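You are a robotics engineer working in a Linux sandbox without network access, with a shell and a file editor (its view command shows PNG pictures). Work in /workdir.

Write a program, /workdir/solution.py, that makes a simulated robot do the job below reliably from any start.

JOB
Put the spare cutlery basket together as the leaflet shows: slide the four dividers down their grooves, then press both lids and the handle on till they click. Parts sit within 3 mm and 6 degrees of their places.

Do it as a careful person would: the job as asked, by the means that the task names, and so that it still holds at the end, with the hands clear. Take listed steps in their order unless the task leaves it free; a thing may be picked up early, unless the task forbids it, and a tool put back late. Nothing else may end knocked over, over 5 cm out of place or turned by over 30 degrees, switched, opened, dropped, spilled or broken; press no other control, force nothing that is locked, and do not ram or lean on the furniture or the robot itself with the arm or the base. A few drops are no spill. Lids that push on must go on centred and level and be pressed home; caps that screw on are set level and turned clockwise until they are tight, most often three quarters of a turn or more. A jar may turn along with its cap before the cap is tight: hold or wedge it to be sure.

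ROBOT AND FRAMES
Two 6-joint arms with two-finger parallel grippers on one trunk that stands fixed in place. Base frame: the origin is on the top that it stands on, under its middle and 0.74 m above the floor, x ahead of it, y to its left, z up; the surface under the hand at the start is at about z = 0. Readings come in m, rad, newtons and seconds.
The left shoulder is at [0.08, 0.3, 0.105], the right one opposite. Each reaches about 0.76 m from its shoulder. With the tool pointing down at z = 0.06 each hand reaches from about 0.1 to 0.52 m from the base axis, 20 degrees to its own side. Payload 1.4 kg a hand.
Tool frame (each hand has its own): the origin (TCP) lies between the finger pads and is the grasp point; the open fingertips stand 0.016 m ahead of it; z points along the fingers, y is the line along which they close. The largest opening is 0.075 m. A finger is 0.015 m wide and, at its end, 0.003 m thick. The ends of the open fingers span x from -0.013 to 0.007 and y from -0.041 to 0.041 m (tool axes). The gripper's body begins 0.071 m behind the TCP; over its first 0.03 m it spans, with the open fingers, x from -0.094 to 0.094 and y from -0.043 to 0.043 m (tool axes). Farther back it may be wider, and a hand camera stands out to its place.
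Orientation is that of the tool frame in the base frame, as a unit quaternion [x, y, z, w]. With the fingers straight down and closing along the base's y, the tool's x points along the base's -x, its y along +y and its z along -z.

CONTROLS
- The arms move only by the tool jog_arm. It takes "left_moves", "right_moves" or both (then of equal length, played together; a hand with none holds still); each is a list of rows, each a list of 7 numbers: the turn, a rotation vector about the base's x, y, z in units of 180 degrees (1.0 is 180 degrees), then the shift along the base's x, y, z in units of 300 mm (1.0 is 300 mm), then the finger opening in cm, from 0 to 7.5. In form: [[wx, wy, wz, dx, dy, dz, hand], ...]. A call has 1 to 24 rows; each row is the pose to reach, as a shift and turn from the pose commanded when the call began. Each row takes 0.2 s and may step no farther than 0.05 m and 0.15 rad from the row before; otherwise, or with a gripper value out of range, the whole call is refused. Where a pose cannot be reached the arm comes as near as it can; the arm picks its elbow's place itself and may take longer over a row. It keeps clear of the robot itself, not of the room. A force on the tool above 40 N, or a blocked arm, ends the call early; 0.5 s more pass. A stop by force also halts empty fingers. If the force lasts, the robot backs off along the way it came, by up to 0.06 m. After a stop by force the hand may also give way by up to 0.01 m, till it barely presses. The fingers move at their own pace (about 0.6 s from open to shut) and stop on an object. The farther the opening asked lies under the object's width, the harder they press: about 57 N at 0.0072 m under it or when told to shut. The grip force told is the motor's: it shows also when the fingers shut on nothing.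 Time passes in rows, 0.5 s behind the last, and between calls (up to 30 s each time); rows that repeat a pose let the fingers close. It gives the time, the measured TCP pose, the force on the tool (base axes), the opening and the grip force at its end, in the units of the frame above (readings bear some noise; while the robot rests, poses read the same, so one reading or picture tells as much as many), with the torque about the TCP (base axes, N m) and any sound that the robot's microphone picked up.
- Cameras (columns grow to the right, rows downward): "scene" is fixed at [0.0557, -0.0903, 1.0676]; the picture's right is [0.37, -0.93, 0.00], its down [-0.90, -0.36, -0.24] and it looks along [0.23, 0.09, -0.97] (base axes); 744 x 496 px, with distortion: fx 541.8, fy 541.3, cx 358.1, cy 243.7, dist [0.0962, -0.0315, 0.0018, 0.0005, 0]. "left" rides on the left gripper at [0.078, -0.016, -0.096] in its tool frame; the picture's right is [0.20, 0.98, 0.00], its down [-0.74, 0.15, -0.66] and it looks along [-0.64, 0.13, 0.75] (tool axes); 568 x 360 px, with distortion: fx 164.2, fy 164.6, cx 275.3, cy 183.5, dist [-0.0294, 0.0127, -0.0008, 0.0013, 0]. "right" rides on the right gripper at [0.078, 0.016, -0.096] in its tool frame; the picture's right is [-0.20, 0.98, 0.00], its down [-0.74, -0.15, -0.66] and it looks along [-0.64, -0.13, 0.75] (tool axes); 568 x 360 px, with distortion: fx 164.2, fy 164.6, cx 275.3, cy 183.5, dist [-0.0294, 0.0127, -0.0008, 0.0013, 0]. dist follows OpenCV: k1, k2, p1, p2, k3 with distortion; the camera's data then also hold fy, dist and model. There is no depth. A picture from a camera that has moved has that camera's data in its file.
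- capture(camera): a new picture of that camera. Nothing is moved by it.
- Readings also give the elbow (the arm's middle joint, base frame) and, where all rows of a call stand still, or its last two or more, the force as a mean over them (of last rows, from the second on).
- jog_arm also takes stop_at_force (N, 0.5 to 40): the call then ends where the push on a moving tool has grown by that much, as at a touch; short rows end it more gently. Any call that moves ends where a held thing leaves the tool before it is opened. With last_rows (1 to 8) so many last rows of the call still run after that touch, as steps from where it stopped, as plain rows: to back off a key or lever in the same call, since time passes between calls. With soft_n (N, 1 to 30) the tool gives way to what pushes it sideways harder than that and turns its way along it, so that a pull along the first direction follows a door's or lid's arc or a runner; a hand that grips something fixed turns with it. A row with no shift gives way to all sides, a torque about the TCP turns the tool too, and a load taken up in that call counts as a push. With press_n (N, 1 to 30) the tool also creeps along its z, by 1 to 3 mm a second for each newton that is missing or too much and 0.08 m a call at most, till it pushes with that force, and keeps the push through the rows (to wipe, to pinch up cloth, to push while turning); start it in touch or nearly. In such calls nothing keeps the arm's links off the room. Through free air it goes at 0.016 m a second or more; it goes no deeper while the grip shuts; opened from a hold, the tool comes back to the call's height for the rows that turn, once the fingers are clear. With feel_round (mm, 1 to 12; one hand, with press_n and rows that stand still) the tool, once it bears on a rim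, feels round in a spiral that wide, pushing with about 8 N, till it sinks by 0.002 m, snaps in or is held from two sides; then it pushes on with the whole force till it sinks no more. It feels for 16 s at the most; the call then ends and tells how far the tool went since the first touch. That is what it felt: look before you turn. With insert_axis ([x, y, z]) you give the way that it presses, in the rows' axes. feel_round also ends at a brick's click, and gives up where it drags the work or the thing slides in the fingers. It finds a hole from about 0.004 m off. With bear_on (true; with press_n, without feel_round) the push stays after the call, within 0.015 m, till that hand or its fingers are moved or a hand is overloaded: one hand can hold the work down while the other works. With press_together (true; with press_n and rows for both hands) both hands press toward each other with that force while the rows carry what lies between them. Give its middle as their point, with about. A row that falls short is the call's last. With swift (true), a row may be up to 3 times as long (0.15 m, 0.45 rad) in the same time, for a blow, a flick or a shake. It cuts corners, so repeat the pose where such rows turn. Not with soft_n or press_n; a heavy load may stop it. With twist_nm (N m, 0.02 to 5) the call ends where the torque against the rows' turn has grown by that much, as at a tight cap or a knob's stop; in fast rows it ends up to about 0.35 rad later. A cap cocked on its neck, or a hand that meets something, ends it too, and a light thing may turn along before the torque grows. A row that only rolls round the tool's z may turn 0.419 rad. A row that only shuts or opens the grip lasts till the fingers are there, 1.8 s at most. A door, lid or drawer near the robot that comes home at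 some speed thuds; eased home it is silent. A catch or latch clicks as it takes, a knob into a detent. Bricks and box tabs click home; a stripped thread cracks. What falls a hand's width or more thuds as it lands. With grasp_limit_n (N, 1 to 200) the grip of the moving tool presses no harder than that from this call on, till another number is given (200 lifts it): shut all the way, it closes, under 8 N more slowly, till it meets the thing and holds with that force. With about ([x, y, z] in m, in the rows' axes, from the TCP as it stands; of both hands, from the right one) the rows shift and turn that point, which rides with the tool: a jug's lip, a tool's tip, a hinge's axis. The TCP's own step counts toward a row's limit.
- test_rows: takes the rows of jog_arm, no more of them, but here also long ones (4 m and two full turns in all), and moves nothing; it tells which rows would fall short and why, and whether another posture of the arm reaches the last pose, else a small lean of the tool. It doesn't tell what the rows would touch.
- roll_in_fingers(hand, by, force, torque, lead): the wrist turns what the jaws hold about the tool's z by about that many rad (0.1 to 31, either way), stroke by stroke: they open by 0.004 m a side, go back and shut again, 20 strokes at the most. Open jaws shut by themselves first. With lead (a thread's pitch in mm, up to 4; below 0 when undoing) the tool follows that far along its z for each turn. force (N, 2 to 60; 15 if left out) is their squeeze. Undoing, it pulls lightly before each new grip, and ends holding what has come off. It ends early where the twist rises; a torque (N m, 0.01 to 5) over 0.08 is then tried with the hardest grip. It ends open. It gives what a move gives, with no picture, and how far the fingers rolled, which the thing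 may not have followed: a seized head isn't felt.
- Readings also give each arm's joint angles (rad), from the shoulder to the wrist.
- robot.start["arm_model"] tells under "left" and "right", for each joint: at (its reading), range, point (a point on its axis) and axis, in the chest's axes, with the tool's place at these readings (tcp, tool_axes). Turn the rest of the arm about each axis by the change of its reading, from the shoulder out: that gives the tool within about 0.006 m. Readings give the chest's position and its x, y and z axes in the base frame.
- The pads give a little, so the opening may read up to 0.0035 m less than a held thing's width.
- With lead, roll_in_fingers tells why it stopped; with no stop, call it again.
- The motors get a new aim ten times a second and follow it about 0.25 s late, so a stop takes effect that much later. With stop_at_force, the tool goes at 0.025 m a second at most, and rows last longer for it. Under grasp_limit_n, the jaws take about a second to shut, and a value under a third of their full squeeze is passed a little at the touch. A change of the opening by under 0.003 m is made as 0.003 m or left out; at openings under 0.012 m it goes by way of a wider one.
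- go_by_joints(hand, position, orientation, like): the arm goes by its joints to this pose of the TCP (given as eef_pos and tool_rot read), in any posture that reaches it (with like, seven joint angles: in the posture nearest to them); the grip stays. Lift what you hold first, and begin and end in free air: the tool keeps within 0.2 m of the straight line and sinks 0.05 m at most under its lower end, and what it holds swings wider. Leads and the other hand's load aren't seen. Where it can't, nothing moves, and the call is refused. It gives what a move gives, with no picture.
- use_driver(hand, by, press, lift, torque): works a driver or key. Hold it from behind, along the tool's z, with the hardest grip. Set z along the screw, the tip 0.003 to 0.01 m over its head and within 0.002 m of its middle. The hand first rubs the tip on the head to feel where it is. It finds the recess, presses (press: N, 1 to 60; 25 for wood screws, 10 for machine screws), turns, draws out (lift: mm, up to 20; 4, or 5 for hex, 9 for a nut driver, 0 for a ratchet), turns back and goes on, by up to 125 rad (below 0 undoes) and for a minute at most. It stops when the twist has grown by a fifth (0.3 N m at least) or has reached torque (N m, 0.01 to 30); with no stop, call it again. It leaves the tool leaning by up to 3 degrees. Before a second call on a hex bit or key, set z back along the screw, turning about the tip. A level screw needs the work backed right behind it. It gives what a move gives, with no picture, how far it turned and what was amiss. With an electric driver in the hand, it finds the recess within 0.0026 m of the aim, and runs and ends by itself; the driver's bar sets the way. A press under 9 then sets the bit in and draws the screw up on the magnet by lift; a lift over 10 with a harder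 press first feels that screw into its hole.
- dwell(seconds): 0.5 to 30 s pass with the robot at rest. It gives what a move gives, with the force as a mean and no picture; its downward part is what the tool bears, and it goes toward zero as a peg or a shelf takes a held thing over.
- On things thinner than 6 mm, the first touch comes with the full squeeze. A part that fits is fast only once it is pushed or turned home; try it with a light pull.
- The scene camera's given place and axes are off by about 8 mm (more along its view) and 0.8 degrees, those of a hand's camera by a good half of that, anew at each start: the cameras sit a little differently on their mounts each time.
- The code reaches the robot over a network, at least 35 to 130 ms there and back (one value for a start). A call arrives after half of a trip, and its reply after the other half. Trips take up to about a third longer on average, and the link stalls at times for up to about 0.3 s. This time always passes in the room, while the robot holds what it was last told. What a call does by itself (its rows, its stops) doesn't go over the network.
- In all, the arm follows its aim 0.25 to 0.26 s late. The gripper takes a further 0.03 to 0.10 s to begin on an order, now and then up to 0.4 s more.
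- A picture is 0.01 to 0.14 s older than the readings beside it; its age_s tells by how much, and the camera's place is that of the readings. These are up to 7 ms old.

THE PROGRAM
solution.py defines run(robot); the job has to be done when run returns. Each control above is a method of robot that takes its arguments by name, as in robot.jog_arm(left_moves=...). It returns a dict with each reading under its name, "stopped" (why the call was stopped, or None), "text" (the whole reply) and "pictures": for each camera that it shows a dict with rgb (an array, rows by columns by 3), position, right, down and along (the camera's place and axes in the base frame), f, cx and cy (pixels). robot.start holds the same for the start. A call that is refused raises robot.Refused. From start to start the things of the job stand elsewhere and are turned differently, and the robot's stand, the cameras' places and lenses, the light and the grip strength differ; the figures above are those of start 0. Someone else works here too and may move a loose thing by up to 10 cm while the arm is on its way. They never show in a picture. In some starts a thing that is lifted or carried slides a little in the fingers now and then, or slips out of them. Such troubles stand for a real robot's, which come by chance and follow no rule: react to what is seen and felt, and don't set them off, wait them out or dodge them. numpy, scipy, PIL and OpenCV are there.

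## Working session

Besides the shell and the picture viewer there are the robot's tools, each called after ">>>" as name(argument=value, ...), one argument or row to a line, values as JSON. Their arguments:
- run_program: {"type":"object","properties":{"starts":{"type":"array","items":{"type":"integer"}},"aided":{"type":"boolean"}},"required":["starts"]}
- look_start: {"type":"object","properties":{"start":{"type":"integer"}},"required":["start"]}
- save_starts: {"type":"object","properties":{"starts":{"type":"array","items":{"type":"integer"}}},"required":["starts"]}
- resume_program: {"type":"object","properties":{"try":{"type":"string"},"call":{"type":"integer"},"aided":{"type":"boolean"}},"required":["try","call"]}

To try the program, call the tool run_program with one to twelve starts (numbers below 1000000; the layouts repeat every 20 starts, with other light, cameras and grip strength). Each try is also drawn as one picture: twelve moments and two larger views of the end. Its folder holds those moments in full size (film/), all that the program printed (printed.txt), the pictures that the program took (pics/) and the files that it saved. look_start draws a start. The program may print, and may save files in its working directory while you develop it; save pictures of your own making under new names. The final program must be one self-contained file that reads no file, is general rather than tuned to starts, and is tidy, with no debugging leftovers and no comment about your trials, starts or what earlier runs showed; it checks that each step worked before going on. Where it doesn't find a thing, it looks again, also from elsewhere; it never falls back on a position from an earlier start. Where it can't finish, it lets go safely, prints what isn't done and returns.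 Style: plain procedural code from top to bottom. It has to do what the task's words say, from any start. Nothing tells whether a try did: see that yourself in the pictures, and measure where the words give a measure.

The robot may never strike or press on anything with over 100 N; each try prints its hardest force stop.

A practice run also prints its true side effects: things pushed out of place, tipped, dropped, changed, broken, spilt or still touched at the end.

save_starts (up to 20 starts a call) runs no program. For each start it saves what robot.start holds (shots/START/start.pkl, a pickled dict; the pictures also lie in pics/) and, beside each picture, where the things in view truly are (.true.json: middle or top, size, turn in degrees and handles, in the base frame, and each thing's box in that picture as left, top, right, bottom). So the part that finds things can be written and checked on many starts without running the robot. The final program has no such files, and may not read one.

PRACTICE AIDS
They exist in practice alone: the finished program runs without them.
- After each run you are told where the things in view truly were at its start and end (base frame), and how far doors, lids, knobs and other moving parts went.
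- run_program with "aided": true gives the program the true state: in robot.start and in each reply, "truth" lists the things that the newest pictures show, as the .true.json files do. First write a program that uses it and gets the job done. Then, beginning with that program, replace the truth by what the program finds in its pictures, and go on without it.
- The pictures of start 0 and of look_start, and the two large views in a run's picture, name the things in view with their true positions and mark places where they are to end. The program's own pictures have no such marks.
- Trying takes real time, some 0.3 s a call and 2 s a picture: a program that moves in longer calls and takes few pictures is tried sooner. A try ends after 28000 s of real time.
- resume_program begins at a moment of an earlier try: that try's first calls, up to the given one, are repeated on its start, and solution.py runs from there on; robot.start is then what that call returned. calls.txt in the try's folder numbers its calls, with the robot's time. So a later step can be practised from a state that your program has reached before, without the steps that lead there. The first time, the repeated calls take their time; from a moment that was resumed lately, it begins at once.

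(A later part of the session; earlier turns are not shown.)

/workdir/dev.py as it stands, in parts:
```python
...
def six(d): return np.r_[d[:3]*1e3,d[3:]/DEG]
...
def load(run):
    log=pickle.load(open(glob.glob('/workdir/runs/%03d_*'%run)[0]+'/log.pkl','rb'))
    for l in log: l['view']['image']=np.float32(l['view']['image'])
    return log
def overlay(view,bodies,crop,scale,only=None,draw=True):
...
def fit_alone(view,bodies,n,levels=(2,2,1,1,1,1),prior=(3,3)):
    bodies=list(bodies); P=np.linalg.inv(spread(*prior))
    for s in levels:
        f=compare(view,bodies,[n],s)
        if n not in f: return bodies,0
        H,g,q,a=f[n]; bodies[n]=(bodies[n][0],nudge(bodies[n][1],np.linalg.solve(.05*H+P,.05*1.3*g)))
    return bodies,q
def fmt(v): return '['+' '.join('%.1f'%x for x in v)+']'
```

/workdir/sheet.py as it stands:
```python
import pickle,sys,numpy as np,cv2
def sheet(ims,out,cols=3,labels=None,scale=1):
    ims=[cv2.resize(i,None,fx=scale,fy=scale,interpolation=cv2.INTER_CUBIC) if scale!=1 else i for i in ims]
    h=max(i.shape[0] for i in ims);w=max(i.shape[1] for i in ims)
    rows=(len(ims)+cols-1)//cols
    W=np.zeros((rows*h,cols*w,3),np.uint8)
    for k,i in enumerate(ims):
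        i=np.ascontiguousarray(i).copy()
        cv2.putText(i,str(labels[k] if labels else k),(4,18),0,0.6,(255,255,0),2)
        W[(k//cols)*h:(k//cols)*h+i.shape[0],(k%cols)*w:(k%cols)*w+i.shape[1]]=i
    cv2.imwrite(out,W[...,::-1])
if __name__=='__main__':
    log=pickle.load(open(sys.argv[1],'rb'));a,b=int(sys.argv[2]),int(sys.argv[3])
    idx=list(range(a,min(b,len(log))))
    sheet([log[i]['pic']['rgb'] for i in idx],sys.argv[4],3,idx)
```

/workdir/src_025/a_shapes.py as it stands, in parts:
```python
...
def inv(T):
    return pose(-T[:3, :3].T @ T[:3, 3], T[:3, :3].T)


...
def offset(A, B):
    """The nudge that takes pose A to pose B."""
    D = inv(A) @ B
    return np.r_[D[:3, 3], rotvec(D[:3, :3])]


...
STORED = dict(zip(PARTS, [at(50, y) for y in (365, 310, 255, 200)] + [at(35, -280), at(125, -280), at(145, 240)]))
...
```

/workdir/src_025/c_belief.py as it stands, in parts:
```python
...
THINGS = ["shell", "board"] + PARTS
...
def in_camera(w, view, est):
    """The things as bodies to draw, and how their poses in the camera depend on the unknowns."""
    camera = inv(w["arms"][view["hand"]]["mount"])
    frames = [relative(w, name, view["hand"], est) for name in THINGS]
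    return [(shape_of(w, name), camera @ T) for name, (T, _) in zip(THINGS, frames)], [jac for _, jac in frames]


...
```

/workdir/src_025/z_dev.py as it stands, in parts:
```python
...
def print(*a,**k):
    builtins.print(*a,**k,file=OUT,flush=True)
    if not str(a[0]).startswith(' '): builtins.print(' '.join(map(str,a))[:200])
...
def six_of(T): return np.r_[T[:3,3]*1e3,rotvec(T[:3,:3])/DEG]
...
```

```bash
cd /workdir && cat src/b_see.py
```

```text
# ---------------------------------------------------------------- drawing the shapes and matching them to a picture

TILE, REACH = 14, 150 * MM
EDGES = np.array([(n, n | k) for n in range(8) for k in (1, 2, 4) if not n & k])


def pixel_span(corners, u, v):
    """Rows and columns of the ray grid that a block (corners in camera axes) may cover."""
    near = 0.01
    if corners[:, 2].max() <= near:
        return None
    if corners[:, 2].min() < near:
        a, b = corners[EDGES[:, 0]], corners[EDGES[:, 1]]
        cross = (a[:, 2] < near) != (b[:, 2] < near)
        a, b = a[cross], b[cross]
        corners = np.vstack([corners[corners[:, 2] >= near],
                             a + (b - a) * ((near - a[:, 2]) / (b[:, 2] - a[:, 2]))[:, None]])
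    x, y = corners[:, 0] / corners[:, 2], corners[:, 1] / corners[:, 2]
    x0, x1 = np.searchsorted(u, [x.min(), x.max()])
    y0, y1 = np.searchsorted(v, [y.min(), y.max()])
    return (slice(y0, y1), slice(x0, x1)) if x1 > x0 and y1 > y0 else None


def render(u, v, bodies):
    """Ray-casts bodies [(blocks, pose in the camera)]: kind of face, depth and body number for each ray."""
    depth = np.full((len(v), len(u)), 9, np.float32)
    label = np.zeros(depth.shape, np.uint8)
    owner = np.full(depth.shape, -1, np.int8)
    for number, (blocks, T) in enumerate(bodies):
        R = np.float32(T[:3, :3].T)
        eye = np.float32(-R @ T[:3, 3])
        for b in blocks:
            span = pixel_span(apply(T, b["corners"]), u, v)
            if span is None:
                continue
            ray = [R[k, 0] * u[None, span[1]] + (R[k, 1] * v[span[0], None] + R[k, 2] + np.float32(1e-7))
                   for k in range(3)]
            ends = [(np.float32(b["lo"][k] - eye[k]) / ray[k], np.float32(b["hi"][k] - eye[k]) / ray[k])
                    for k in range(3)]
            enter = [np.minimum(*e) for e in ends]
            t = np.maximum(np.maximum(enter[0], enter[1]), enter[2])
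            leave = np.minimum(np.minimum(np.maximum(*ends[0]), np.maximum(*ends[1])), np.maximum(*ends[2]))
            hit = (t < leave) & (t > 0) & (t < depth[span])
            if not hit.any():
                continue
            t, leave, ray = t[hit], leave[hit], np.array([r[hit] for r in ray])
            axis = np.where(t == enter[1][hit], 1, 2 * (t == enter[2][hit]))
            if b["holes"]:
                inside, walls = axis == b["holes"][0], []
                across = [k for k in range(3) if k != b["holes"][0]]
                for k, edges in zip(across, b["holes"][1:]):
                    cell = np.searchsorted(edges, eye[k] + t * ray[k])
                    inside &= cell % 2 == 1
                    walls.append((edges.take(cell - (ray[k] < 0), mode="clip") - eye[k]) / ray[k])
                t = np.where(inside, np.minimum(*walls), t)
                axis = np.where(inside, np.where(walls[0] < walls[1], *across), axis)
            face = 2 * axis + (np.take_along_axis(ray, axis[None], 0)[0] < 0)
            for normal, point in b["cuts"]:
                slope = np.float32(normal) @ ray
                cut = np.float32(normal @ (point - eye)) / slope
                main = np.argmax(np.abs(normal))
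                face = np.where((slope < 0) & (cut > t), 2 * main + (normal[main] > 0), face)
                t = np.where(slope < 0, np.maximum(t, cut), t)
                leave = np.where(slope > 0, np.minimum(leave, cut), leave)
            seen = (t < leave) & (t < depth[span][hit])
            hit[hit] = seen
            depth[span][hit] = t[seen]
            label[span][hit] = 6 * b["stuff"] + face[seen]
            owner[span][hit] = number
    return label, depth, owner


def straighten(pic):
    """A picture as an ideal pinhole view, with the camera's pose as the robot reads it."""
    K = np.array([[pic["f"], 0, pic["cx"]], [0, pic.get("fy", pic["f"]), pic["cy"]], [0, 0, 1.0]])
    size = pic["rgb"].shape[1::-1]
    mx, my = cv2.initUndistortRectifyMap(K, np.array(pic.get("dist", np.zeros(5)), float), None, K, size, cv2.CV_32F)
    image = cv2.remap(np.float32(pic["rgb"]), mx, my, cv2.INTER_CUBIC, borderMode=cv2.BORDER_REPLICATE)
    valid = (mx > 0) & (my > 0) & (mx < size[0] - 1) & (my < size[1] - 1)
    axes = Rotation.from_matrix(np.array([pic["right"], pic["down"], pic["along"]]).T).as_matrix()
    return dict(image=np.clip(image, 0, 255), valid=valid, K=K, read=pose(pic["position"], axes))


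def project(view, X):
    """Pixels of points given in the camera's axes."""
    return X[..., :2] / np.maximum(X[..., 2:], 1e-3) * np.diag(view["K"])[:2] + view["K"][:2, 2]


def ray_grid(view, window=None, shrink=1, fine=1):
    """Ray slopes for a window (left, top, columns, rows) of shrunken pixels, `fine` rays across each."""
    window = window or (0, 0, *view["valid"].shape[::-1])
    K = view["K"]
    return [np.float32((window[k] - 0.5 + (np.arange(window[k + 2] * fine) + 0.5) * shrink / fine - K[k, 2]) / K[k, k])
            for k in (0, 1)]


def window_round(view, bodies, shrink):
    """The part of the picture, in whole tiles of shrunken pixels, that holds the bodies."""
    u, v = ray_grid(view)
    spans = [s for blocks, T in bodies for b in blocks if (s := pixel_span(apply(T, b["corners"]), u, v))]
    if not spans:
        return None
    out, step = [], TILE * shrink
    for k, size in ((1, len(u)), (0, len(v))):
        lo = max(0, min(s[k].start for s in spans) - 4 * shrink)
        hi = min(size, max(s[k].stop for s in spans) + 4 * shrink)
        count = min(-(-(hi - lo) // step), size // step)
        out.append((min(lo, size - count * step), count * TILE))
    return out[0][0], out[1][0], out[0][1], out[1][1]


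def shrunk(image, window, shrink):
    x0, y0, w, h = window
    return cv2.resize(np.float32(image[y0:y0 + h * shrink, x0:x0 + w * shrink]), (w, h), interpolation=cv2.INTER_AREA)


def coverage(view, window, shrink, bodies):
    """How much of each pixel each kind of face covers; the kinds; each pixel's point and body."""
    fine, size = max(2, shrink), window[2:]
    label, depth, owner = render(*ray_grid(view, window, shrink, fine), bodies)
    kinds = np.nonzero(np.bincount(label.ravel()))[0]
    cover = np.stack([cv2.resize(cv2.compare(label, int(n), cv2.CMP_EQ), size, interpolation=cv2.INTER_AREA)
                      for n in kinds], -1)
    cover = cv2.GaussianBlur(np.float32(cover) / 255, (0, 0), 0.85).reshape(cover.shape)
    # An edge moves with the nearer of the two surfaces that meet at it; the bare board yields to what is on it.
    key = np.float32(np.floor(depth * 1e4) * 32 + owner + 1 + 2 ** 20 * (label // 6 == WOOD))
    key = cv2.erode(key, np.ones((2 * fine + 1, 2 * fine + 1), np.uint8))[fine // 2::fine, fine // 2::fine] % 2 ** 20
    u, v = ray_grid(view, window, shrink)
    rays = np.stack(np.broadcast_arrays(u[None], v[:, None], np.float32(1)), -1)
    return cover, kinds, rays * np.maximum(key // 32 * 1e-4, 0.01)[..., None], np.int8(key % 32 - 1)


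def tiles(a):
    h, w = a.shape[0] // TILE, a.shape[1] // TILE
    return a.reshape(h, TILE, w, TILE, -1).swapaxes(1, 2).reshape(h * w, TILE * TILE, -1)


def slopes(a):
    return [tiles(cv2.Sobel(a, -1, *d, ksize=1, scale=0.5).reshape(a.shape)) for d in ((1, 0), (0, 1))]


def compare(view, bodies, wanted, shrink):
    """Compares a picture with the drawn bodies, each tile having its own colours for the kinds of face.
    For each wanted body in sight: the normal equations of its nudge, how well its edges agree, their amount."""
    window = window_round(view, [bodies[n] for n in wanted], shrink)
    if window is None:
        return {}
    image = cv2.GaussianBlur(shrunk(view["image"], window, shrink), (0, 0), 0.5 if shrink == 1 else 0.8)
    cover, kinds, points, owner = coverage(view, window, shrink, bodies)
    valid = (shrunk(view["valid"], window, shrink) > 0.9)
    edgy = tiles((cover.max(2) < 0.9) & valid)
    busy = (edgy & np.isin(tiles(owner), wanted)).sum((1, 2)) > 6
    if not busy.any():
        return {}
    real, steps = [s[busy] for s in slopes(image)], [s[busy] for s in slopes(cover)]
    valid, image, points, owner, cover = (tiles(a)[busy] for a in (valid, image, points, owner, cover))
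    edgy, cover, image = edgy[busy], cover * valid, image * valid
    gram, moment = cover.swapaxes(1, 2) @ cover, cover.swapaxes(1, 2) @ image
    eye = np.eye(len(kinds), dtype=np.float32)
    usual = np.linalg.solve(gram.sum(0) + eye, moment.sum(0) + COLOURS[kinds // 6])
    stiff = 0.3 if shrink == 1 else 2.0
    solver = np.linalg.inv(gram + stiff * eye)
    colours = solver @ (moment + stiff * usual)
    rest = image - cover @ colours
    square = (rest ** 2).mean(2, keepdims=True)
    weight = valid / np.sqrt(square.sum(1, keepdims=True) / valid.sum(1, keepdims=True) + 6 + square / 3)
    drawn = [s @ colours for s in steps]
    found = {}
    for n in wanted:
        mine = (owner == n) & valid
        amount = (mine & edgy).sum((1, 2))
        t = amount > 6
        if not t.any():
            continue
        T, X, mine = np.float32(bodies[n][1]), points[t], mine[t]
        moves = np.stack([np.broadcast_to(T[:3, k], X.shape) for k in range(3)]
                         + [np.cross(T[:3, k], X - T[:3, 3]) for k in range(3)], -1)
        z = X[..., 2:, None]
        flow = (moves[..., :2, :] - X[..., :2, None] / z * moves[..., 2:, :]) / z * np.float32(view["K"][0, 0] / shrink)
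        jac = -sum((drawn[k][t] * mine)[..., None] * flow[..., k:k + 1, :] for k in (0, 1))
        flat = jac.reshape(len(jac), TILE * TILE, -1)
        jac = (flat - cover[t] @ (solver[t] @ (cover[t].swapaxes(1, 2) @ flat))).reshape(jac.shape)
        jac = np.float64((jac * weight[t][..., None]).reshape(-1, 6))
        both, one, other = (sum((a[t] * b[t] * mine).sum((1, 2)) for a, b in zip(p, q))
                            for p, q in ((real, drawn), (real, real), (drawn, drawn)))
        agreement = np.average(both / np.sqrt(one * other + 1e-3), weights=amount[t])
        found[n] = jac.T @ jac, jac.T @ (rest[t] * weight[t]).ravel(), agreement, amount.sum() * shrink
    return found


def tint(rgb):
    """Brightness and two hues; a change of light shifts each of them alike all over."""
    return np.log(rgb + 20) @ np.float32([[0.33, 1.5, -2], [0.33, 0, 4], [0.33, -1.5, -2]])


def hunt(view, bodies, wanted, cov, shrink, tries=400):
    """Tries random nudges of the first wanted body, the others riding along. Gives the best one and its score."""
    window = window_round(view, [bodies[n] for n in wanted], shrink)
    if window is None:
        return np.zeros(6), -1
    cover, kinds, points, owner = coverage(view, window, shrink, bodies)
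    expected = tint(cover @ COLOURS[kinds // 6])
    # Sample the wanted bodies and the ground just round them, leaving out the bare board.
    mine = np.isin(owner, wanted) & (cover[..., kinds // 6 != WOOD].sum(2) > 0.3)
    ring = cv2.dilate(np.uint8(mine), np.ones((5, 5), np.uint8)) > 0
    nearest = cv2.erode(np.where(mine, points[..., 2], 9), np.ones((5, 5), np.uint8))
    points = points * np.where(mine, 1, nearest / points[..., 2])[..., None]
    pick = np.flatnonzero(ring & (shrunk(view["valid"], window, shrink) > 0.5))
    if len(pick) < 30:
        return np.zeros(6), -1
    pick = RANDOM.permutation(pick)[:500]
    T = bodies[wanted[0]][1]
    X, expected = apply(inv(T), points.reshape(-1, 3)[pick]), expected.reshape(-1, 3)[pick]
    seen = np.dstack([tint(cv2.GaussianBlur(view["image"], (0, 0), 0.8 * shrink)), np.float32(view["valid"])])
    root = np.linalg.cholesky(cov + 1e-12 * np.eye(6))
    draws = RANDOM.normal(size=(3 * tries, 6))
    draws[0] = 0
    for _ in range(8):
        d = draws @ root.T
        moved = X @ (T[:3, :3] @ turn(d[:, 3:])).swapaxes(1, 2) + apply(T, d[:, :3])[:, None]
        got = cv2.remap(seen, np.float32(project(view, moved)), None, cv2.INTER_LINEAR)
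        use = np.float32(got[..., 3:] > 0.99)
        count = use.sum(1, keepdims=True) + 1e-3
        a, b = ((c - (c * use).sum(1, keepdims=True) / count) * use for c in (got[..., :3], expected))
        score = 2 * (a * b).sum((1, 2)) / ((a * a + b * b).sum((1, 2)) + 1e-3)
        score = score * np.minimum(1, count.ravel() / (0.7 * len(pick))) - 0.002 * (draws ** 2).sum(1)
        order = np.argsort(-score)[:25]
        best, top = draws[order], score[order[0]]
        a, b, c = (best[RANDOM.integers(len(best), size=tries)] for _ in range(3))
        draws = np.vstack([best, a + 0.5 * (b - c) + 0.03 * RANDOM.normal(size=(tries, 6))])
    return root @ best[0], top


def likeness(view, bodies, stuff):
    """How much more each pixel looks like this stuff than like the bodies that ought to be there."""
    cover, kinds, _, _ = coverage(view, (0, 0, *view["valid"].shape[::-1]), 1, bodies)
    image = cv2.GaussianBlur(view["image"], (0, 0), 0.5)
    drawn, A, seen = cover[..., kinds > 0].sum(2), cover[view["valid"]], image[view["valid"]]
    light = np.median((seen / (A @ COLOURS[kinds // 6]))[drawn[view["valid"]] > 0.9], axis=0)
    weight = np.ones(len(A), np.float32)
    for _ in range(3):
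        colours = np.linalg.solve((A.T * weight) @ A + 5 * np.eye(len(kinds)),
                                  (A.T * weight) @ seen + 5 * light * COLOURS[kinds // 6])
        weight = 1 / (1 + ((seen - A @ colours) ** 2).mean(1) / 150)
    image, expected = tint(image), tint(np.maximum(cover @ colours, 0))
    odd = np.min([np.linalg.norm((image - np.roll(expected, (a, b), (0, 1))) * [0.8, 1, 1], axis=2)
                  for a in (-1, 0, 1) for b in (-1, 0, 1)], axis=0)
    own = image - tint(light * COLOURS[stuff])
    own[..., 0] -= np.clip(own[..., 0], -0.45, 0.2)
    like = odd - np.linalg.norm(own, axis=2) - 0.08
    return np.float32(np.clip(like, -0.25, 0.25) * view["valid"] * (0.3 + 0.7 * drawn))


def scatter(blocks, count=400):
    """Random points within a shape, and the area that each stands for when seen along x, y and z."""
    sizes = np.array([b["hi"] - b["lo"] for b in blocks])
    faces, points, areas = sizes.prod(1) / sizes.min(1), [], []
    for b, size, share in zip(blocks, sizes, faces / faces.sum()):
        X = RANDOM.uniform(b["lo"], b["hi"], (int(count * share) + 1, 3))
        keep = np.all([np.ones(len(X))] + [(X - point) @ normal < 0 for normal, point in b["cuts"]], axis=0)
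        if b["holes"]:
            across = np.delete(X, b["holes"][0], 1).T
            keep &= np.any([np.searchsorted(edges, x) % 2 == 0 for edges, x in zip(b["holes"][1:], across)], axis=0)
        points.append(X[keep])
        areas.append(np.tile(size.prod() / size / len(X), (keep.sum(), 1)))
    return np.float32(np.vstack(points)), np.float32(np.vstack(areas))


def covered(view, like, X, areas, R, p):
    """How much of what looks like it a shape covers, in each of many poses."""
    R, p = np.float32(view["camera"][:3, :3].T @ R), np.float32(apply(inv(view["camera"]), p))[:, None]
    P = X @ R.swapaxes(1, 2) + p
    pixel = np.float32(project(view, P))
    area = np.abs(p @ R)[:, 0] @ areas.T / np.maximum(P[..., 2], 0.05) ** 3 * view["K"][0, 0] ** 2
    # Points that fall on the same patch of the picture share it.
    patch = np.int64(np.clip(pixel, 0, 999) // 6) @ [1, 200] + 40000 * np.arange(len(R))[:, None]
    same = np.unique(patch, return_inverse=True)[1].reshape(patch.shape)
    area *= np.minimum(1, 36 / np.bincount(same.ravel(), area.ravel())[same])
    return (cv2.remap(like, pixel, None, cv2.INTER_LINEAR) * area).sum(1)


def scatter_poses(view, X, count):
    """Random poses, half of them level, that put some point of a shape on a pixel that looks like it."""
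    weights = np.maximum(cv2.GaussianBlur(view["like"], (0, 0), 1) - 0.08, 1e-6).ravel()
    row, column = np.unravel_index(RANDOM.choice(weights.size, count, p=weights / weights.sum()), view["like"].shape)
    (u, v), eye = ray_grid(view), view["camera"][:3, 3]
    rays = np.c_[u[column], v[row], np.ones(count)] @ view["camera"][:3, :3].T
    p = eye + rays * ((RANDOM.uniform(0, 0.12, count) - eye[2]) / np.minimum(rays[:, 2], -0.1))[:, None]
    R = turn(RANDOM.normal(size=(count, 3)) * 2)
    R[::2] = turn(RANDOM.uniform(-np.pi, np.pi, (count // 2, 1)) * [0, 0, 1]) @ turn(
        np.diag([np.pi / 2, np.pi / 2, 0])[RANDOM.integers(3, size=count // 2)])
    return R, p - (R @ X[RANDOM.integers(len(X), size=count), :, None])[..., 0]


def silhouettes(views, blocks, heights, place):
    """Poses near a place in which a shape rests on the map of heights and covers most of what looks like it."""
    def score(R, p):
        P = np.float32(X @ R.swapaxes(1, 2) + p[:, None])
        under = cv2.remap(heights, P[..., :2] * np.float32([500, -500]) + 300, None, cv2.INTER_NEAREST)
        faults = ((P[..., 2] - under).min(1) - 3 * MM, (np.minimum(under, 0) - P[..., 2]).max(1) - 2 * MM,
                  p[:, 2] - 0.135, np.linalg.norm(p[:, :2] - place, axis=1) - REACH)
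        return sum(covered(*pair, X, areas, R, p) for pair in zip(views, blurred)) - 2e5 * np.maximum(faults, 0).sum(0)

    X, areas = scatter(blocks)
    middle = X.mean(0)
    X = X - middle
    radii = np.linalg.norm(np.cross(np.eye(3)[:, None], X), axis=2).mean(1)
    R, p = (np.concatenate(a) for a in zip(*[scatter_poses(view, X, 30000) for view in views]))
    near = np.argsort((np.linalg.norm(p[:, :2] - place, axis=1) > REACH) + RANDOM.random(len(p)))[:10000]
    R, p = R[near], p[near]
    stages = (3, 600, 36, 6), (2, 150, 75, 3), (1, 60, 120, 1.8), (0, 30, 150, 0.9), (0, 8, 0, 0)
    for blur, keep, rounds, step in stages:
        blurred = [cv2.GaussianBlur(cv2.dilate(cv2.GaussianBlur(view["like"], (0, 0), 0.7), None, iterations=blur),
                                    (0, 0), 0.5 + blur) for view in views]
        R, p = np.concatenate([R, R * [-1, 1, -1]]), np.concatenate([p, p])
        scores = score(R, p)
        order = np.argsort(-scores)
        cells = np.round(np.c_[p / 0.02, 1.5 * R[..., 2], 1.5 * np.abs(R[..., 0])])[order]
        order = order[np.sort(np.unique(np.int8(cells), axis=0, return_index=True)[1])[:keep]]
        R, p, scores = R[order], p[order], scores[order]
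        for _ in range(rounds):
            d = RANDOM.normal(size=(len(R), 7)) * step * MM * (RANDOM.random((len(R), 7)) < 0.4)
            new_R, new_p = R @ turn(d[:, :3] / radii), p + d[:, 3:6] + 10 * d[:, 6:] * (p - views[-1]["camera"][:3, 3])
            new = score(new_R, new_p)
            better = new > scores
            R[better], p[better], scores[better] = new_R[better], new_p[better], new[better]
    print('   scores', scores.round()) #DEV
    return [pose(point - rot @ middle, rot) for rot, point in zip(R, p)]


def find_mount(views, nominal):
    """The camera's true pose on its hand, from the outlines of the dark open fingers."""
    def outline(X, view, opening):
        """Pixels along the outlines, and the directions that lead off the fingers."""
        ends, steps = [], np.linspace(0.1, 0.9, 5)[:, None, None]
        z, near, far, thick = FINGER[:5].T
        for s in (-1, 1):
            outer, inner = np.c_[near, s * (opening / 2 + thick), z], np.c_[far, np.full(5, s * opening / 2), z]
            ends += [(outer[k], outer[k + 1], (0, s, 0)) for k in range(4)]
            ends += [(inner[k], inner[k + 1], (0, -s, 0)) for k in range(4)]
            ends.append((outer[0], (near[0], s * opening / 2, z[0]), (0, 0, 1)))
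        a, b, out = np.array(ends).swapaxes(0, 1)
        a, b, out = (project(view, apply(inv(X), p * MM)) for p in (a, b, a + out))
        normal = (b - a)[:, ::-1] * [1, -1] / np.linalg.norm(b - a, axis=1)[:, None]
        normal *= np.sign((normal * (out - a)).sum(1))[:, None]
        return (a + steps * (b - a)).reshape(-1, 2), np.tile(normal, (len(steps), 1))

    prior, d = np.linalg.inv(spread((4, 4, 7), 0.3)), np.zeros(6)
    for reach in (24, 24, 16, 12, 8, 6, 4, 3, 2, 2):
        H, g = prior.copy(), -prior @ d
        for view, opening in views:
            pixel, normal = outline(nudge(nominal, d), view, opening)
            along = np.arange(-reach - 1, reach + 1.1, 0.25)
            profile = cv2.remap(cv2.GaussianBlur(view["image"].mean(2), (0, 0), 0.5),
                                np.float32(pixel[:, None] + normal[:, None] * along[:, None]), None, cv2.INTER_LINEAR)
            rise = (profile[:, 8:] - profile[:, :-8]) * (profile[:, :-8] < 90)
            miss = along[4:-4][rise.argmax(1)]
            jac = np.array([((outline(nudge(nominal, d + e), view, opening)[0] - pixel) * normal).sum(1) / 1e-4
                            for e in np.eye(6) * 1e-4]).T
            weight = (rise.max(1) > 20) * (pixel[:, 1] < 262) / (0.2 + (reach / 8) ** 2) / (1 + (5 * miss / reach) ** 2)
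            H, g = H + jac.T @ (jac * weight[:, None]), g + jac.T @ (miss * weight)
        d += np.linalg.solve(H, g)
    return nudge(nominal, d)
```

```bash
cd /workdir && cat replay.py t22.py t23.py src/z_dev.py lint.py; ls runs | tail -40; df -h . | tail -1
```

```text
exec(open('dev.py').read()); exec(open('src/e_job.py').read())
import json
class Fake:
    def __init__(s,run,start): s.start=pickle.load(open('shots/%d/start.pkl'%start,'rb')); s.dir='runs/%s_start%d/pics/'%(run,start)
    def capture(s,camera):
        p=json.load(open(s.dir+s.name+'.json')); p['rgb']=cv2.imread(s.dir+s.name+'.png')[...,::-1].copy()
        return dict(pictures={camera:p},text='')
def shot(w,name,gap):
    hand=name[4:]; w['robot'].name=name; w['reading']=dict(w['reading'],**{hand+'_finger_gap':gap*MM}); return snap(w,hand)
def show(w,f): print(' ',f and ' '.join('%s:%.0f'%(n[0]+n[-1],100*x[0]) for n,x in f.items() if x[1]>150))
def bare(w): return copy.deepcopy({k:v for k,v in w.items() if k not in('robot','reading')}|dict(reading={k:v for k,v in w['reading'].items() if k not in('pictures',)}))
exec(open('replay.py').read())
w=new_world(Fake('025',703))
print(find_kit(w,shot(w,'007_left',75))); show(w,match(w,shot(w,'008_right',75)))
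for n in ('017','019','022'): show(w,match(w,shot(w,n+'_left',66)))
w['lost'].add('divider 1')
for n in ('028','031','034','036','058','065'): show(w,match(w,shot(w,n+'_left',48.5)))
w['lost'].clear(); S=[]
for n,g in (('071',60),('076',0),('078',0),('083',30),('088',0),('090',0),('095',30)):
    assume(w,'divider 1',SEATS['divider 1'],spread((0.5,0.5,2),0.5))
    v=shot(w,n+'_left',g); f=match(w,v); show(w,f); print(n,fmt(six_of(where(w,'divider 1'))))
    S.append((bare(w),v))
    b,_=in_camera(w,v,w['est']); out=[]
    for z in range(-4,26,2):
        b[2]=(b[2][0],b[0][1]@raised(SEATS['divider 1'],z)); out.append(round(100*compare(v,b,[2],1)[2][2]))
    print('   z -4..24',out)
pickle.dump(S,open('S703.pkl','wb'))
ims=[]
for w,v in S[:1]+S[3:4]:
    b,_=in_camera(w,v,w['est']); b[2]=(b[2][0],b[0][1]@SEATS['divider 1'])
    ims.append(np.hstack([overlay(v,b,(230,55,330,160),5,[2],d) for d in (False,True)]))
cv2.imwrite('v/a.png',np.vstack(ims)[...,::-1])
exec(open('replay.py').read())
w=new_world(Fake('025',707))
print(find_kit(w,shot(w,'007_left',75))); show(w,match(w,shot(w,'008_right',75)))
print(fmt(six_of(w['est']['shell'])),[fmt(six_of(inv(STORED[n])@where(w,n))) for n in DIVIDERS])
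S=[]
for n,g in (('017',66),('022',75),('026',75),('031',66)):
    v=shot(w,n+'_left',g); S.append((bare(w),v)); f=match(w,v); show(w,f); print(n,[fmt(six_of(inv(STORED[n])@where(w,n))) for n in DIVIDERS]); S[-1]+=(bare(w),)
pickle.dump(S,open('S707.pkl','wb'))
ims=[]
for _,v,w in S[:1]:
    b,_=in_camera(w,v,w['est'])
    ims+=[overlay(v,b,(60,0,500,300),2,None,d) for d in (False,True)]
cv2.imwrite('v/a.png',np.vstack(ims)[...,::-1])

# ---- development hooks
import pickle, time, copy, traceback
np.set_printoptions(precision=1, suppress=True, linewidth=220)
import builtins
OUT=open('log.txt','w')
def print(*a,**k):
    builtins.print(*a,**k,file=OUT,flush=True)
    if not str(a[0]).startswith(' '): builtins.print(' '.join(map(str,a))[:200])
CAP=4000; RES=[]; LOG=[]; MOVES=[]; T00=time.time(); LAST={}
def six(d): return np.r_[d[:3]*1e3,d[3:]/DEG]
def six_of(T): return np.r_[T[:3,3]*1e3,rotvec(T[:3,:3])/DEG]
def fmt(v): return '['+' '.join('%.1f'%x for x in v)+']'
def short(n): return n[0]+(n[-1] if n[-1].isdigit() else '')
def bare(w): return copy.deepcopy({k:v for k,v in w.items() if k not in('robot','reading')}|dict(reading={k:v for k,v in w['reading'].items() if k not in('pictures',)}))
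_snap,_match,_drive,_run=snap,match,drive,run
class Spy:
    def __init__(s,r): s.r=r; s.start=r.start; s.n=0; s.Refused=r.Refused
    def __getattr__(s,k):
        f=getattr(s.r,k)
        def call(**a):
            if time.time()-T00>CAP: raise TimeoutError
            s.n+=1; out=f(**a)
            if out.get('truth'): LAST['truth']=out['truth']
            return out
        return call
def snap(w,hand):
    v=_snap(w,hand); LOG.append(dict(h=hand,call=w['robot'].n,truth=LAST.get('truth'),w=bare(w),view=dict(v,image=np.uint8(v['image']+.5)))); return v
def truth_of(w,n):
    tr=LAST.get('truth')
    if not tr: return ''
    tr=tr['things'] if isinstance(tr,dict) else tr
    for t in tr:
        if t['name']=='basket shell': LAST['shell']=np.array(t['centre'])-[0,0,.045]
    mid=apply(where(w,n),[0,0,{'d':.039,'l':.013,'h':.051}[n[0]]])
    c=[(np.array(t['centre'])-LAST['shell']-mid,t) for t in tr if n.split()[0] in t['name']]
    if not c: return ''
    d,t=min(c,key=lambda x:np.linalg.norm(x[0]))
    return 'true%s yaw %.0f tilt %.0f'%(fmt(d*1e3),t['yaw']+90,t['tilt'])
def match(w,view,*a,**k):
    T0=where(w,view['hand']); t=time.time(); f=_match(w,view,*a,**k); LOG[-1]['after']=bare(w); LOG[-1]['fits']=f
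    held=[n for n in PARTS if w['parent'][n] in HANDS]
    print('  look',len(LOG)-1,view['hand'][0],'j',fmt(six(offset(T0,where(w,view['hand'])))[:3]),f and ' '.join('%s:%.0f'%(short(n),100*x[0]) for n,x in f.items() if x[1]>150),*[short(n)+fmt(six_of(where(w,n)))+' '+truth_of(w,n) for n in held])
    return f
def drive(w,hand,goals,*a,**k):
    ok=_drive(w,hand,goals,*a,**k); r=w['reading']; arm=w['arms'][hand]
    MOVES.append(dict(h=hand,cmd=joints_for(arm,arm['command'],arm['q'])[0],q=arm['q'],raw=r[hand+'_joint angles'],F=r[hand+'_contact_force'],call=w['robot'].n))
    held=[n for n in PARTS if w['parent'][n]==hand]
    extra=[l for l in r['text'].split('\n') if not l.startswith(('t:','left_','right_','chest','head pan','stops so far')) and 'joints allow' not in l]
    print(' ',hand[0],'#%d t%.0f'%(w['robot'].n,r['t']),*([short(n)+fmt(six_of(where(w,n))) for n in held] or [fmt(six_of(where(w,hand))[:3])]),'F',fmt(r[hand+'_contact_force']),'gap %.1f'%(1e3*r[hand+'_finger_gap']),*extra, '' if ok else 'STOP')
    return ok
def run(robot):
    try: _run(Spy(robot))
    except Exception: print(' '+traceback.format_exc()); print('CRASH',traceback.format_exc()[-180:])
    finally: pickle.dump(LOG,open('log.pkl','wb')); pickle.dump(MOVES,open('moves.pkl','wb')); print('real %.0f cpu %.0f'%(time.time()-T00,time.process_time()))
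import ast,re,collections
src=open('solution.py').read(); t=ast.parse(src)
loads=collections.Counter(n.id for n in ast.walk(t) if isinstance(n,ast.Name) and isinstance(n.ctx,ast.Load))
top=set()
for n in t.body:
    if isinstance(n,(ast.FunctionDef,ast.ClassDef)): top.add(n.name)
    elif isinstance(n,ast.Assign):
        top|={m.id for x in n.targets for m in ast.walk(x) if isinstance(m,ast.Name)}
print('unused top',[n for n in top if not loads[n]])
import builtins
for f in t.body:
    if isinstance(f,ast.FunctionDef):
        st={n.id for n in ast.walk(f) if isinstance(n,ast.Name) and isinstance(n.ctx,ast.Store)}|{a.arg for n in ast.walk(f) if isinstance(n,ast.arguments) for a in n.args+n.kwonlyargs+[x for x in (n.vararg,n.kwarg) if x]}|{n.name for n in ast.walk(f) if isinstance(n,(ast.FunctionDef,ast.ExceptHandler)) and n is not f and n.name}
        ld={n.id for n in ast.walk(f) if isinstance(n,ast.Name) and isinstance(n.ctx,ast.Load)}
        if st-ld-{'_'}: print('unused in',f.name,st-ld-{'_'})
        und=ld-st-top-set(dir(builtins))-{'np','cv2','Rotation'}
        if und: print('UNDEFINED in',f.name,und)
print('long',[(i+1,len(l)) for i,l in enumerate(src.split('\n')) if len(l)>120]); print(len(src.split('\n')),'lines')
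021_start310
021_start311
022_start400
022_start403
022_start407
022_start408
022_start412
022_start415
023_start512
023_start513
023_start514
023_start515
023_start516
023_start517
023_start518
023_start519
023_start522
023_start525
023_start528
023_start529
024_start600
024_start603
024_start604
024_start605
024_start607
024_start608
024_start615
024_start618
025_start700
025_start701
025_start702
025_start703
025_start704
025_start705
025_start706
025_start707
025_start708
025_start709
025_start710
025_start711
/dev/vda        252G   15G   67G  19% /
```

```bash
cd /workdir && cat dev.py && time python t23.py && cat t21.py | head -40; ls runs/023_start522; grep -n "home" runs/023_start522/log.txt | head
```

```text
import os; os.environ['OMP_NUM_THREADS']='1';os.environ['OPENBLAS_NUM_THREADS']='1'
for f in 'a_shapes b_see c_belief d_move'.split(): exec(open(f'/workdir/src/{f}.py').read())
import pickle,time,copy,glob,sys
from sheet import sheet
np.set_printoptions(precision=2,suppress=True,linewidth=220)
def six(d): return np.r_[d[:3]*1e3,d[3:]/DEG]
def six_of(T): return np.r_[T[:3,3]*1e3,rotvec(T[:3,:3])/DEG]
def load(run):
    log=pickle.load(open(glob.glob('/workdir/runs/%03d_*'%run)[0]+'/log.pkl','rb'))
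    for l in log: l['view']['image']=np.float32(l['view']['image'])
    return log
def overlay(view,bodies,crop,scale,only=None,draw=True):
    x0,y0,x1,y1=crop
    im=cv2.resize(np.uint8(255*(view['image'][y0:y1,x0:x1]/255.)**.7),None,fx=scale,fy=scale,interpolation=cv2.INTER_CUBIC)
    if draw:
        lab,d,own=render(*ray_grid(view,(x0,y0,x1-x0,y1-y0),1,scale),bodies)
        lab=lab.astype(int)+100*(own+1)
        if only is not None: lab=np.where(np.isin(own,only),lab,0)
        e=np.zeros(lab.shape,bool); e[:-1]|=lab[:-1]!=lab[1:]; e[:,:-1]|=lab[:,:-1]!=lab[:,1:]
        im[e]=(im[e]*.35+np.array([255,0,0])*.65)
    return im
def fit_alone(view,bodies,n,levels=(2,2,1,1,1,1),prior=(3,3)):
    bodies=list(bodies); P=np.linalg.inv(spread(*prior))
    for s in levels:
        f=compare(view,bodies,[n],s)
        if n not in f: return bodies,0
        H,g,q,a=f[n]; bodies[n]=(bodies[n][0],nudge(bodies[n][1],np.linalg.solve(.05*H+P,.05*1.3*g)))
    return bodies,q
def fmt(v): return '['+' '.join('%.1f'%x for x in v)+']'
True
   tried 0.78 -> 0.78  sl:78 bd:81 d2:56 d3:76 d4:89 l2:79 he:95
[241.6 -116.0 22.0 0.0 -0.0 1.2] ['[2.7 -0.6 0.0 1.8 -0.1 0.0]', '[0.7 -0.1 0.0 1.9 0.3 0.2]', '[-0.2 0.2 0.1 1.1 0.0 0.2]', '[0.0 -0.2 0.0 -0.8 -0.2 -0.0]']
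   tried 0.78 -> 0.67  sl:73 bd:55 d1:71 d2:75 d3:72 d4:73 l2:68 he:80
017 ['[1.5 -1.3 0.0 1.2 0.2 0.4]', '[0.9 -0.3 -0.0 1.7 0.2 0.2]', '[-0.0 0.2 0.0 1.1 0.2 0.2]', '[0.1 -0.2 0.0 -0.8 -0.2 -0.1]']
   tried 0.82 -> 0.74  sl:71 bd:76 d1:78 d2:78 d3:59 d4:61 he:89
022 ['[1.4 -1.2 0.0 1.2 0.1 0.4]', '[0.9 -0.4 -0.0 1.6 0.1 0.2]', '[0.0 0.2 0.0 1.1 0.2 0.2]', '[0.2 -0.2 0.0 -0.9 -0.2 -0.1]']
   tried 0.81 -> 0.82  sl:83 bd:83 d1:80 d2:62 d3:73 d4:73 l1:89 l2:88 he:88
026 ['[1.5 -1.3 0.0 1.1 0.1 0.5]', '[1.0 -0.4 -0.0 1.6 0.2 0.2]', '[0.1 0.2 0.0 0.6 0.1 0.4]', '[0.4 -0.2 0.0 -0.7 -0.3 -0.2]']
   tried 0.78 -> 0.69  sl:71 bd:56 d1:84 d2:79 d3:51 d4:83 l2:75 he:79
031 ['[1.4 -1.7 0.0 0.6 0.1 0.5]', '[1.1 -0.4 0.0 1.5 0.0 0.2]', '[0.2 0.2 0.0 0.6 0.1 0.4]', '[0.4 -0.1 0.0 -0.7 -0.3 -0.2]']
import re,glob,collections,numpy as np,sys
A=collections.defaultdict(list)
for f in sorted(glob.glob('runs/01[89]_*/log.txt')+glob.glob('runs/02[35-9]*/log.txt')):
    stage=None
    for line in open(f):
        m=re.match(r'  (divider \d|lid \d|handle) hold',line)
        if m: stage=m.group(1); k=0; continue
        if stage and ' look ' in line:
            s=stage[0]+(stage[-1] if stage[-1].isdigit() else '')
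            m=re.search(r' %s:(-?\d+)'%s,line); q=int(m.group(1)) if m else 0
            held=re.search(r' %s\['%s,line); k+=1
            last=[q,f[5:17],int(re.search(r'look (\d+)',line).group(1))]
            if not held: A[stage[0],k if k<=3 else 'home'].append(last)
        m=re.match(r'   refit (\w+ ?\d?) (\w+ ?\d?) (-?[\d.]+) -> (-?[\d.]+)/\d+',line)
        if m and stage and float(m.group(4))>max(.65,float(m.group(3))+.06): last[0]=max(last[0],round(100*float(m.group(4))))
for k in sorted(A,key=str): print(k,len(A[k]),sorted(A[k])[:5],np.median([a[0] for a in A[k]]))
calls.txt
film
film.png
log.pkl
log.txt
moves.pkl
pics
printed.txt
solution.py
61:  divider 1 home [27.5 34.6 9.0 -1.2 -0.6 -0.8] 
74:  divider 1 home [28.1 35.7 4.6 -0.6 0.2 -0.4] 
117:  divider 2 home [-27.8 35.5 3.7 -0.6 -0.2 -0.0] 
164:  divider 3 home [27.3 -36.7 3.3 -0.1 -0.4 0.0] 
223:  divider 4 home [-26.9 -36.4 4.1 -0.5 -0.1 -0.3] 
288:  lid 1 home [-27.7 -0.9 84.4 0.1 -0.1 -0.1] 
360:  lid 2 home [27.3 0.0 83.6 0.6 1.0 0.2] 
495:  handle home [0.1 -0.7 67.2 -0.5 0.0 0.0] 
real	0m24.600s
user	0m24.157s
sys	0m1.376s
```

```bash
cd /workdir && cat > t24.py <<'E'
exec(open('replay.py').read())
S=pickle.load(open('S707.pkl','rb'))
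for k in (0,3):
    w0,v,w=S[k]
    b,_=in_camera(w,v,w['est'])
    print('est',{n[0]+n[-1]:fmt(six_of(inv(STORED.get(n,np.eye(4)))@w['est'][n])) for n in THINGS[1:]})
    for i,n in enumerate(THINGS):
        b2,q=fit_alone(v,b,i,(2,2,2,1,1,1,1,1))
        print(n,'%.2f'%q,fmt(six(offset(b[i][1],b2[i][1]))))
    print('mount',fmt(six(offset(w['arms']['left']['read_mount'],w['arms']['left']['mount']))))
w0,v,w=S[0]
b,_=in_camera(w,v,w['est'])
cv2.imwrite('v/a.png',np.vstack([overlay(v,b,(60,0,500,260),3,None,d) for d in (False,True)])[...,::-1])
E
python t24.py; cat runs/025_start707/printed.txt | head -20; cat runs/025_start707/pics/017_left.json | head -40 | tr -d '\n '
```

```text
est {'bd': '[0.1 0.1 -0.0 0.0 0.0 0.0]', 'd1': '[1.5 -1.3 0.0 1.2 0.2 0.4]', 'd2': '[0.9 -0.3 -0.0 1.7 0.2 0.2]', 'd3': '[-0.0 0.2 0.0 1.1 0.2 0.2]', 'd4': '[0.1 -0.2 0.0 -0.8 -0.2 -0.1]', 'l1': '[0.0 0.0 0.0 0.0 0.0 0.0]', 'l2': '[0.2 0.5 0.0 -0.5 0.5 -0.2]', 'he': '[0.2 0.5 -0.0 0.1 -1.2 0.3]'}
shell 0.75 [0.4 -3.1 -0.4 -0.5 -1.0 -0.7]
board 0.62 [4.3 -1.9 -2.8 0.5 0.2 0.4]
divider 1 0.86 [0.4 -2.5 -2.0 -1.3 -0.4 -0.4]
divider 2 0.90 [0.3 -6.1 -2.9 -2.3 -0.4 0.1]
divider 3 0.76 [1.3 -4.1 -1.5 -0.5 -0.7 0.5]
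divider 4 0.80 [1.5 0.2 -0.3 2.0 -1.0 -1.0]
lid 1 0.00 [0.0 0.0 0.0 0.0 0.0 0.0]
lid 2 0.79 [-5.4 -1.5 7.0 -2.9 0.7 -1.9]
handle 0.79 [-1.7 1.9 1.9 -0.3 0.5 0.3]
mount [2.5 -0.8 4.4 0.2 -0.1 -0.2]
est {'bd': '[0.1 0.2 -0.1 0.0 0.0 0.0]', 'd1': '[1.4 -1.7 0.0 0.6 0.1 0.5]', 'd2': '[1.1 -0.4 0.0 1.5 0.0 0.2]', 'd3': '[0.2 0.2 0.0 0.6 0.1 0.4]', 'd4': '[0.4 -0.1 0.0 -0.7 -0.3 -0.2]', 'l1': '[1.1 0.0 0.0 0.2 -0.0 -0.4]', 'l2': '[0.2 0.6 0.0 -0.3 0.5 -0.1]', 'he': '[0.1 0.6 -0.0 -0.0 -1.0 0.3]'}
shell 0.59 [-1.6 -1.5 6.6 -3.0 0.5 -0.3]
board 0.68 [-0.5 -1.9 -1.9 0.3 0.0 -0.2]
divider 1 0.88 [-0.1 -1.1 0.1 -1.2 -0.3 -0.3]
divider 2 0.84 [-0.0 -2.8 -0.6 -1.5 -0.3 0.2]
divider 3 0.47 [0.8 0.6 0.3 -0.9 -0.4 -1.8]
divider 4 0.82 [1.1 5.7 0.8 2.8 -0.9 1.0]
lid 1 0.00 [0.0 0.0 0.0 0.0 0.0 0.0]
lid 2 0.36 [0.4 1.9 -8.4 -16.0 5.6 -6.5]
handle 0.76 [-2.8 3.5 0.3 0.7 1.2 0.3]
mount [2.5 -0.8 4.4 0.2 -0.1 -0.2]
divider 1: it isn't where it was
{"position":[0.2685,0.3554,0.1998],"right":[0.9562,0.2762,-0.0971],"down":[0.201,-0.3782,0.9037],"along":[0.2129,-0.8835,-0.4172],"f":164.2,"cx":275.3,"cy":183.5,"fy":164.6,"dist":[-0.0294,0.0127,-0.0008,0.0013,0],"model":"radial","age_s":0.031}
```

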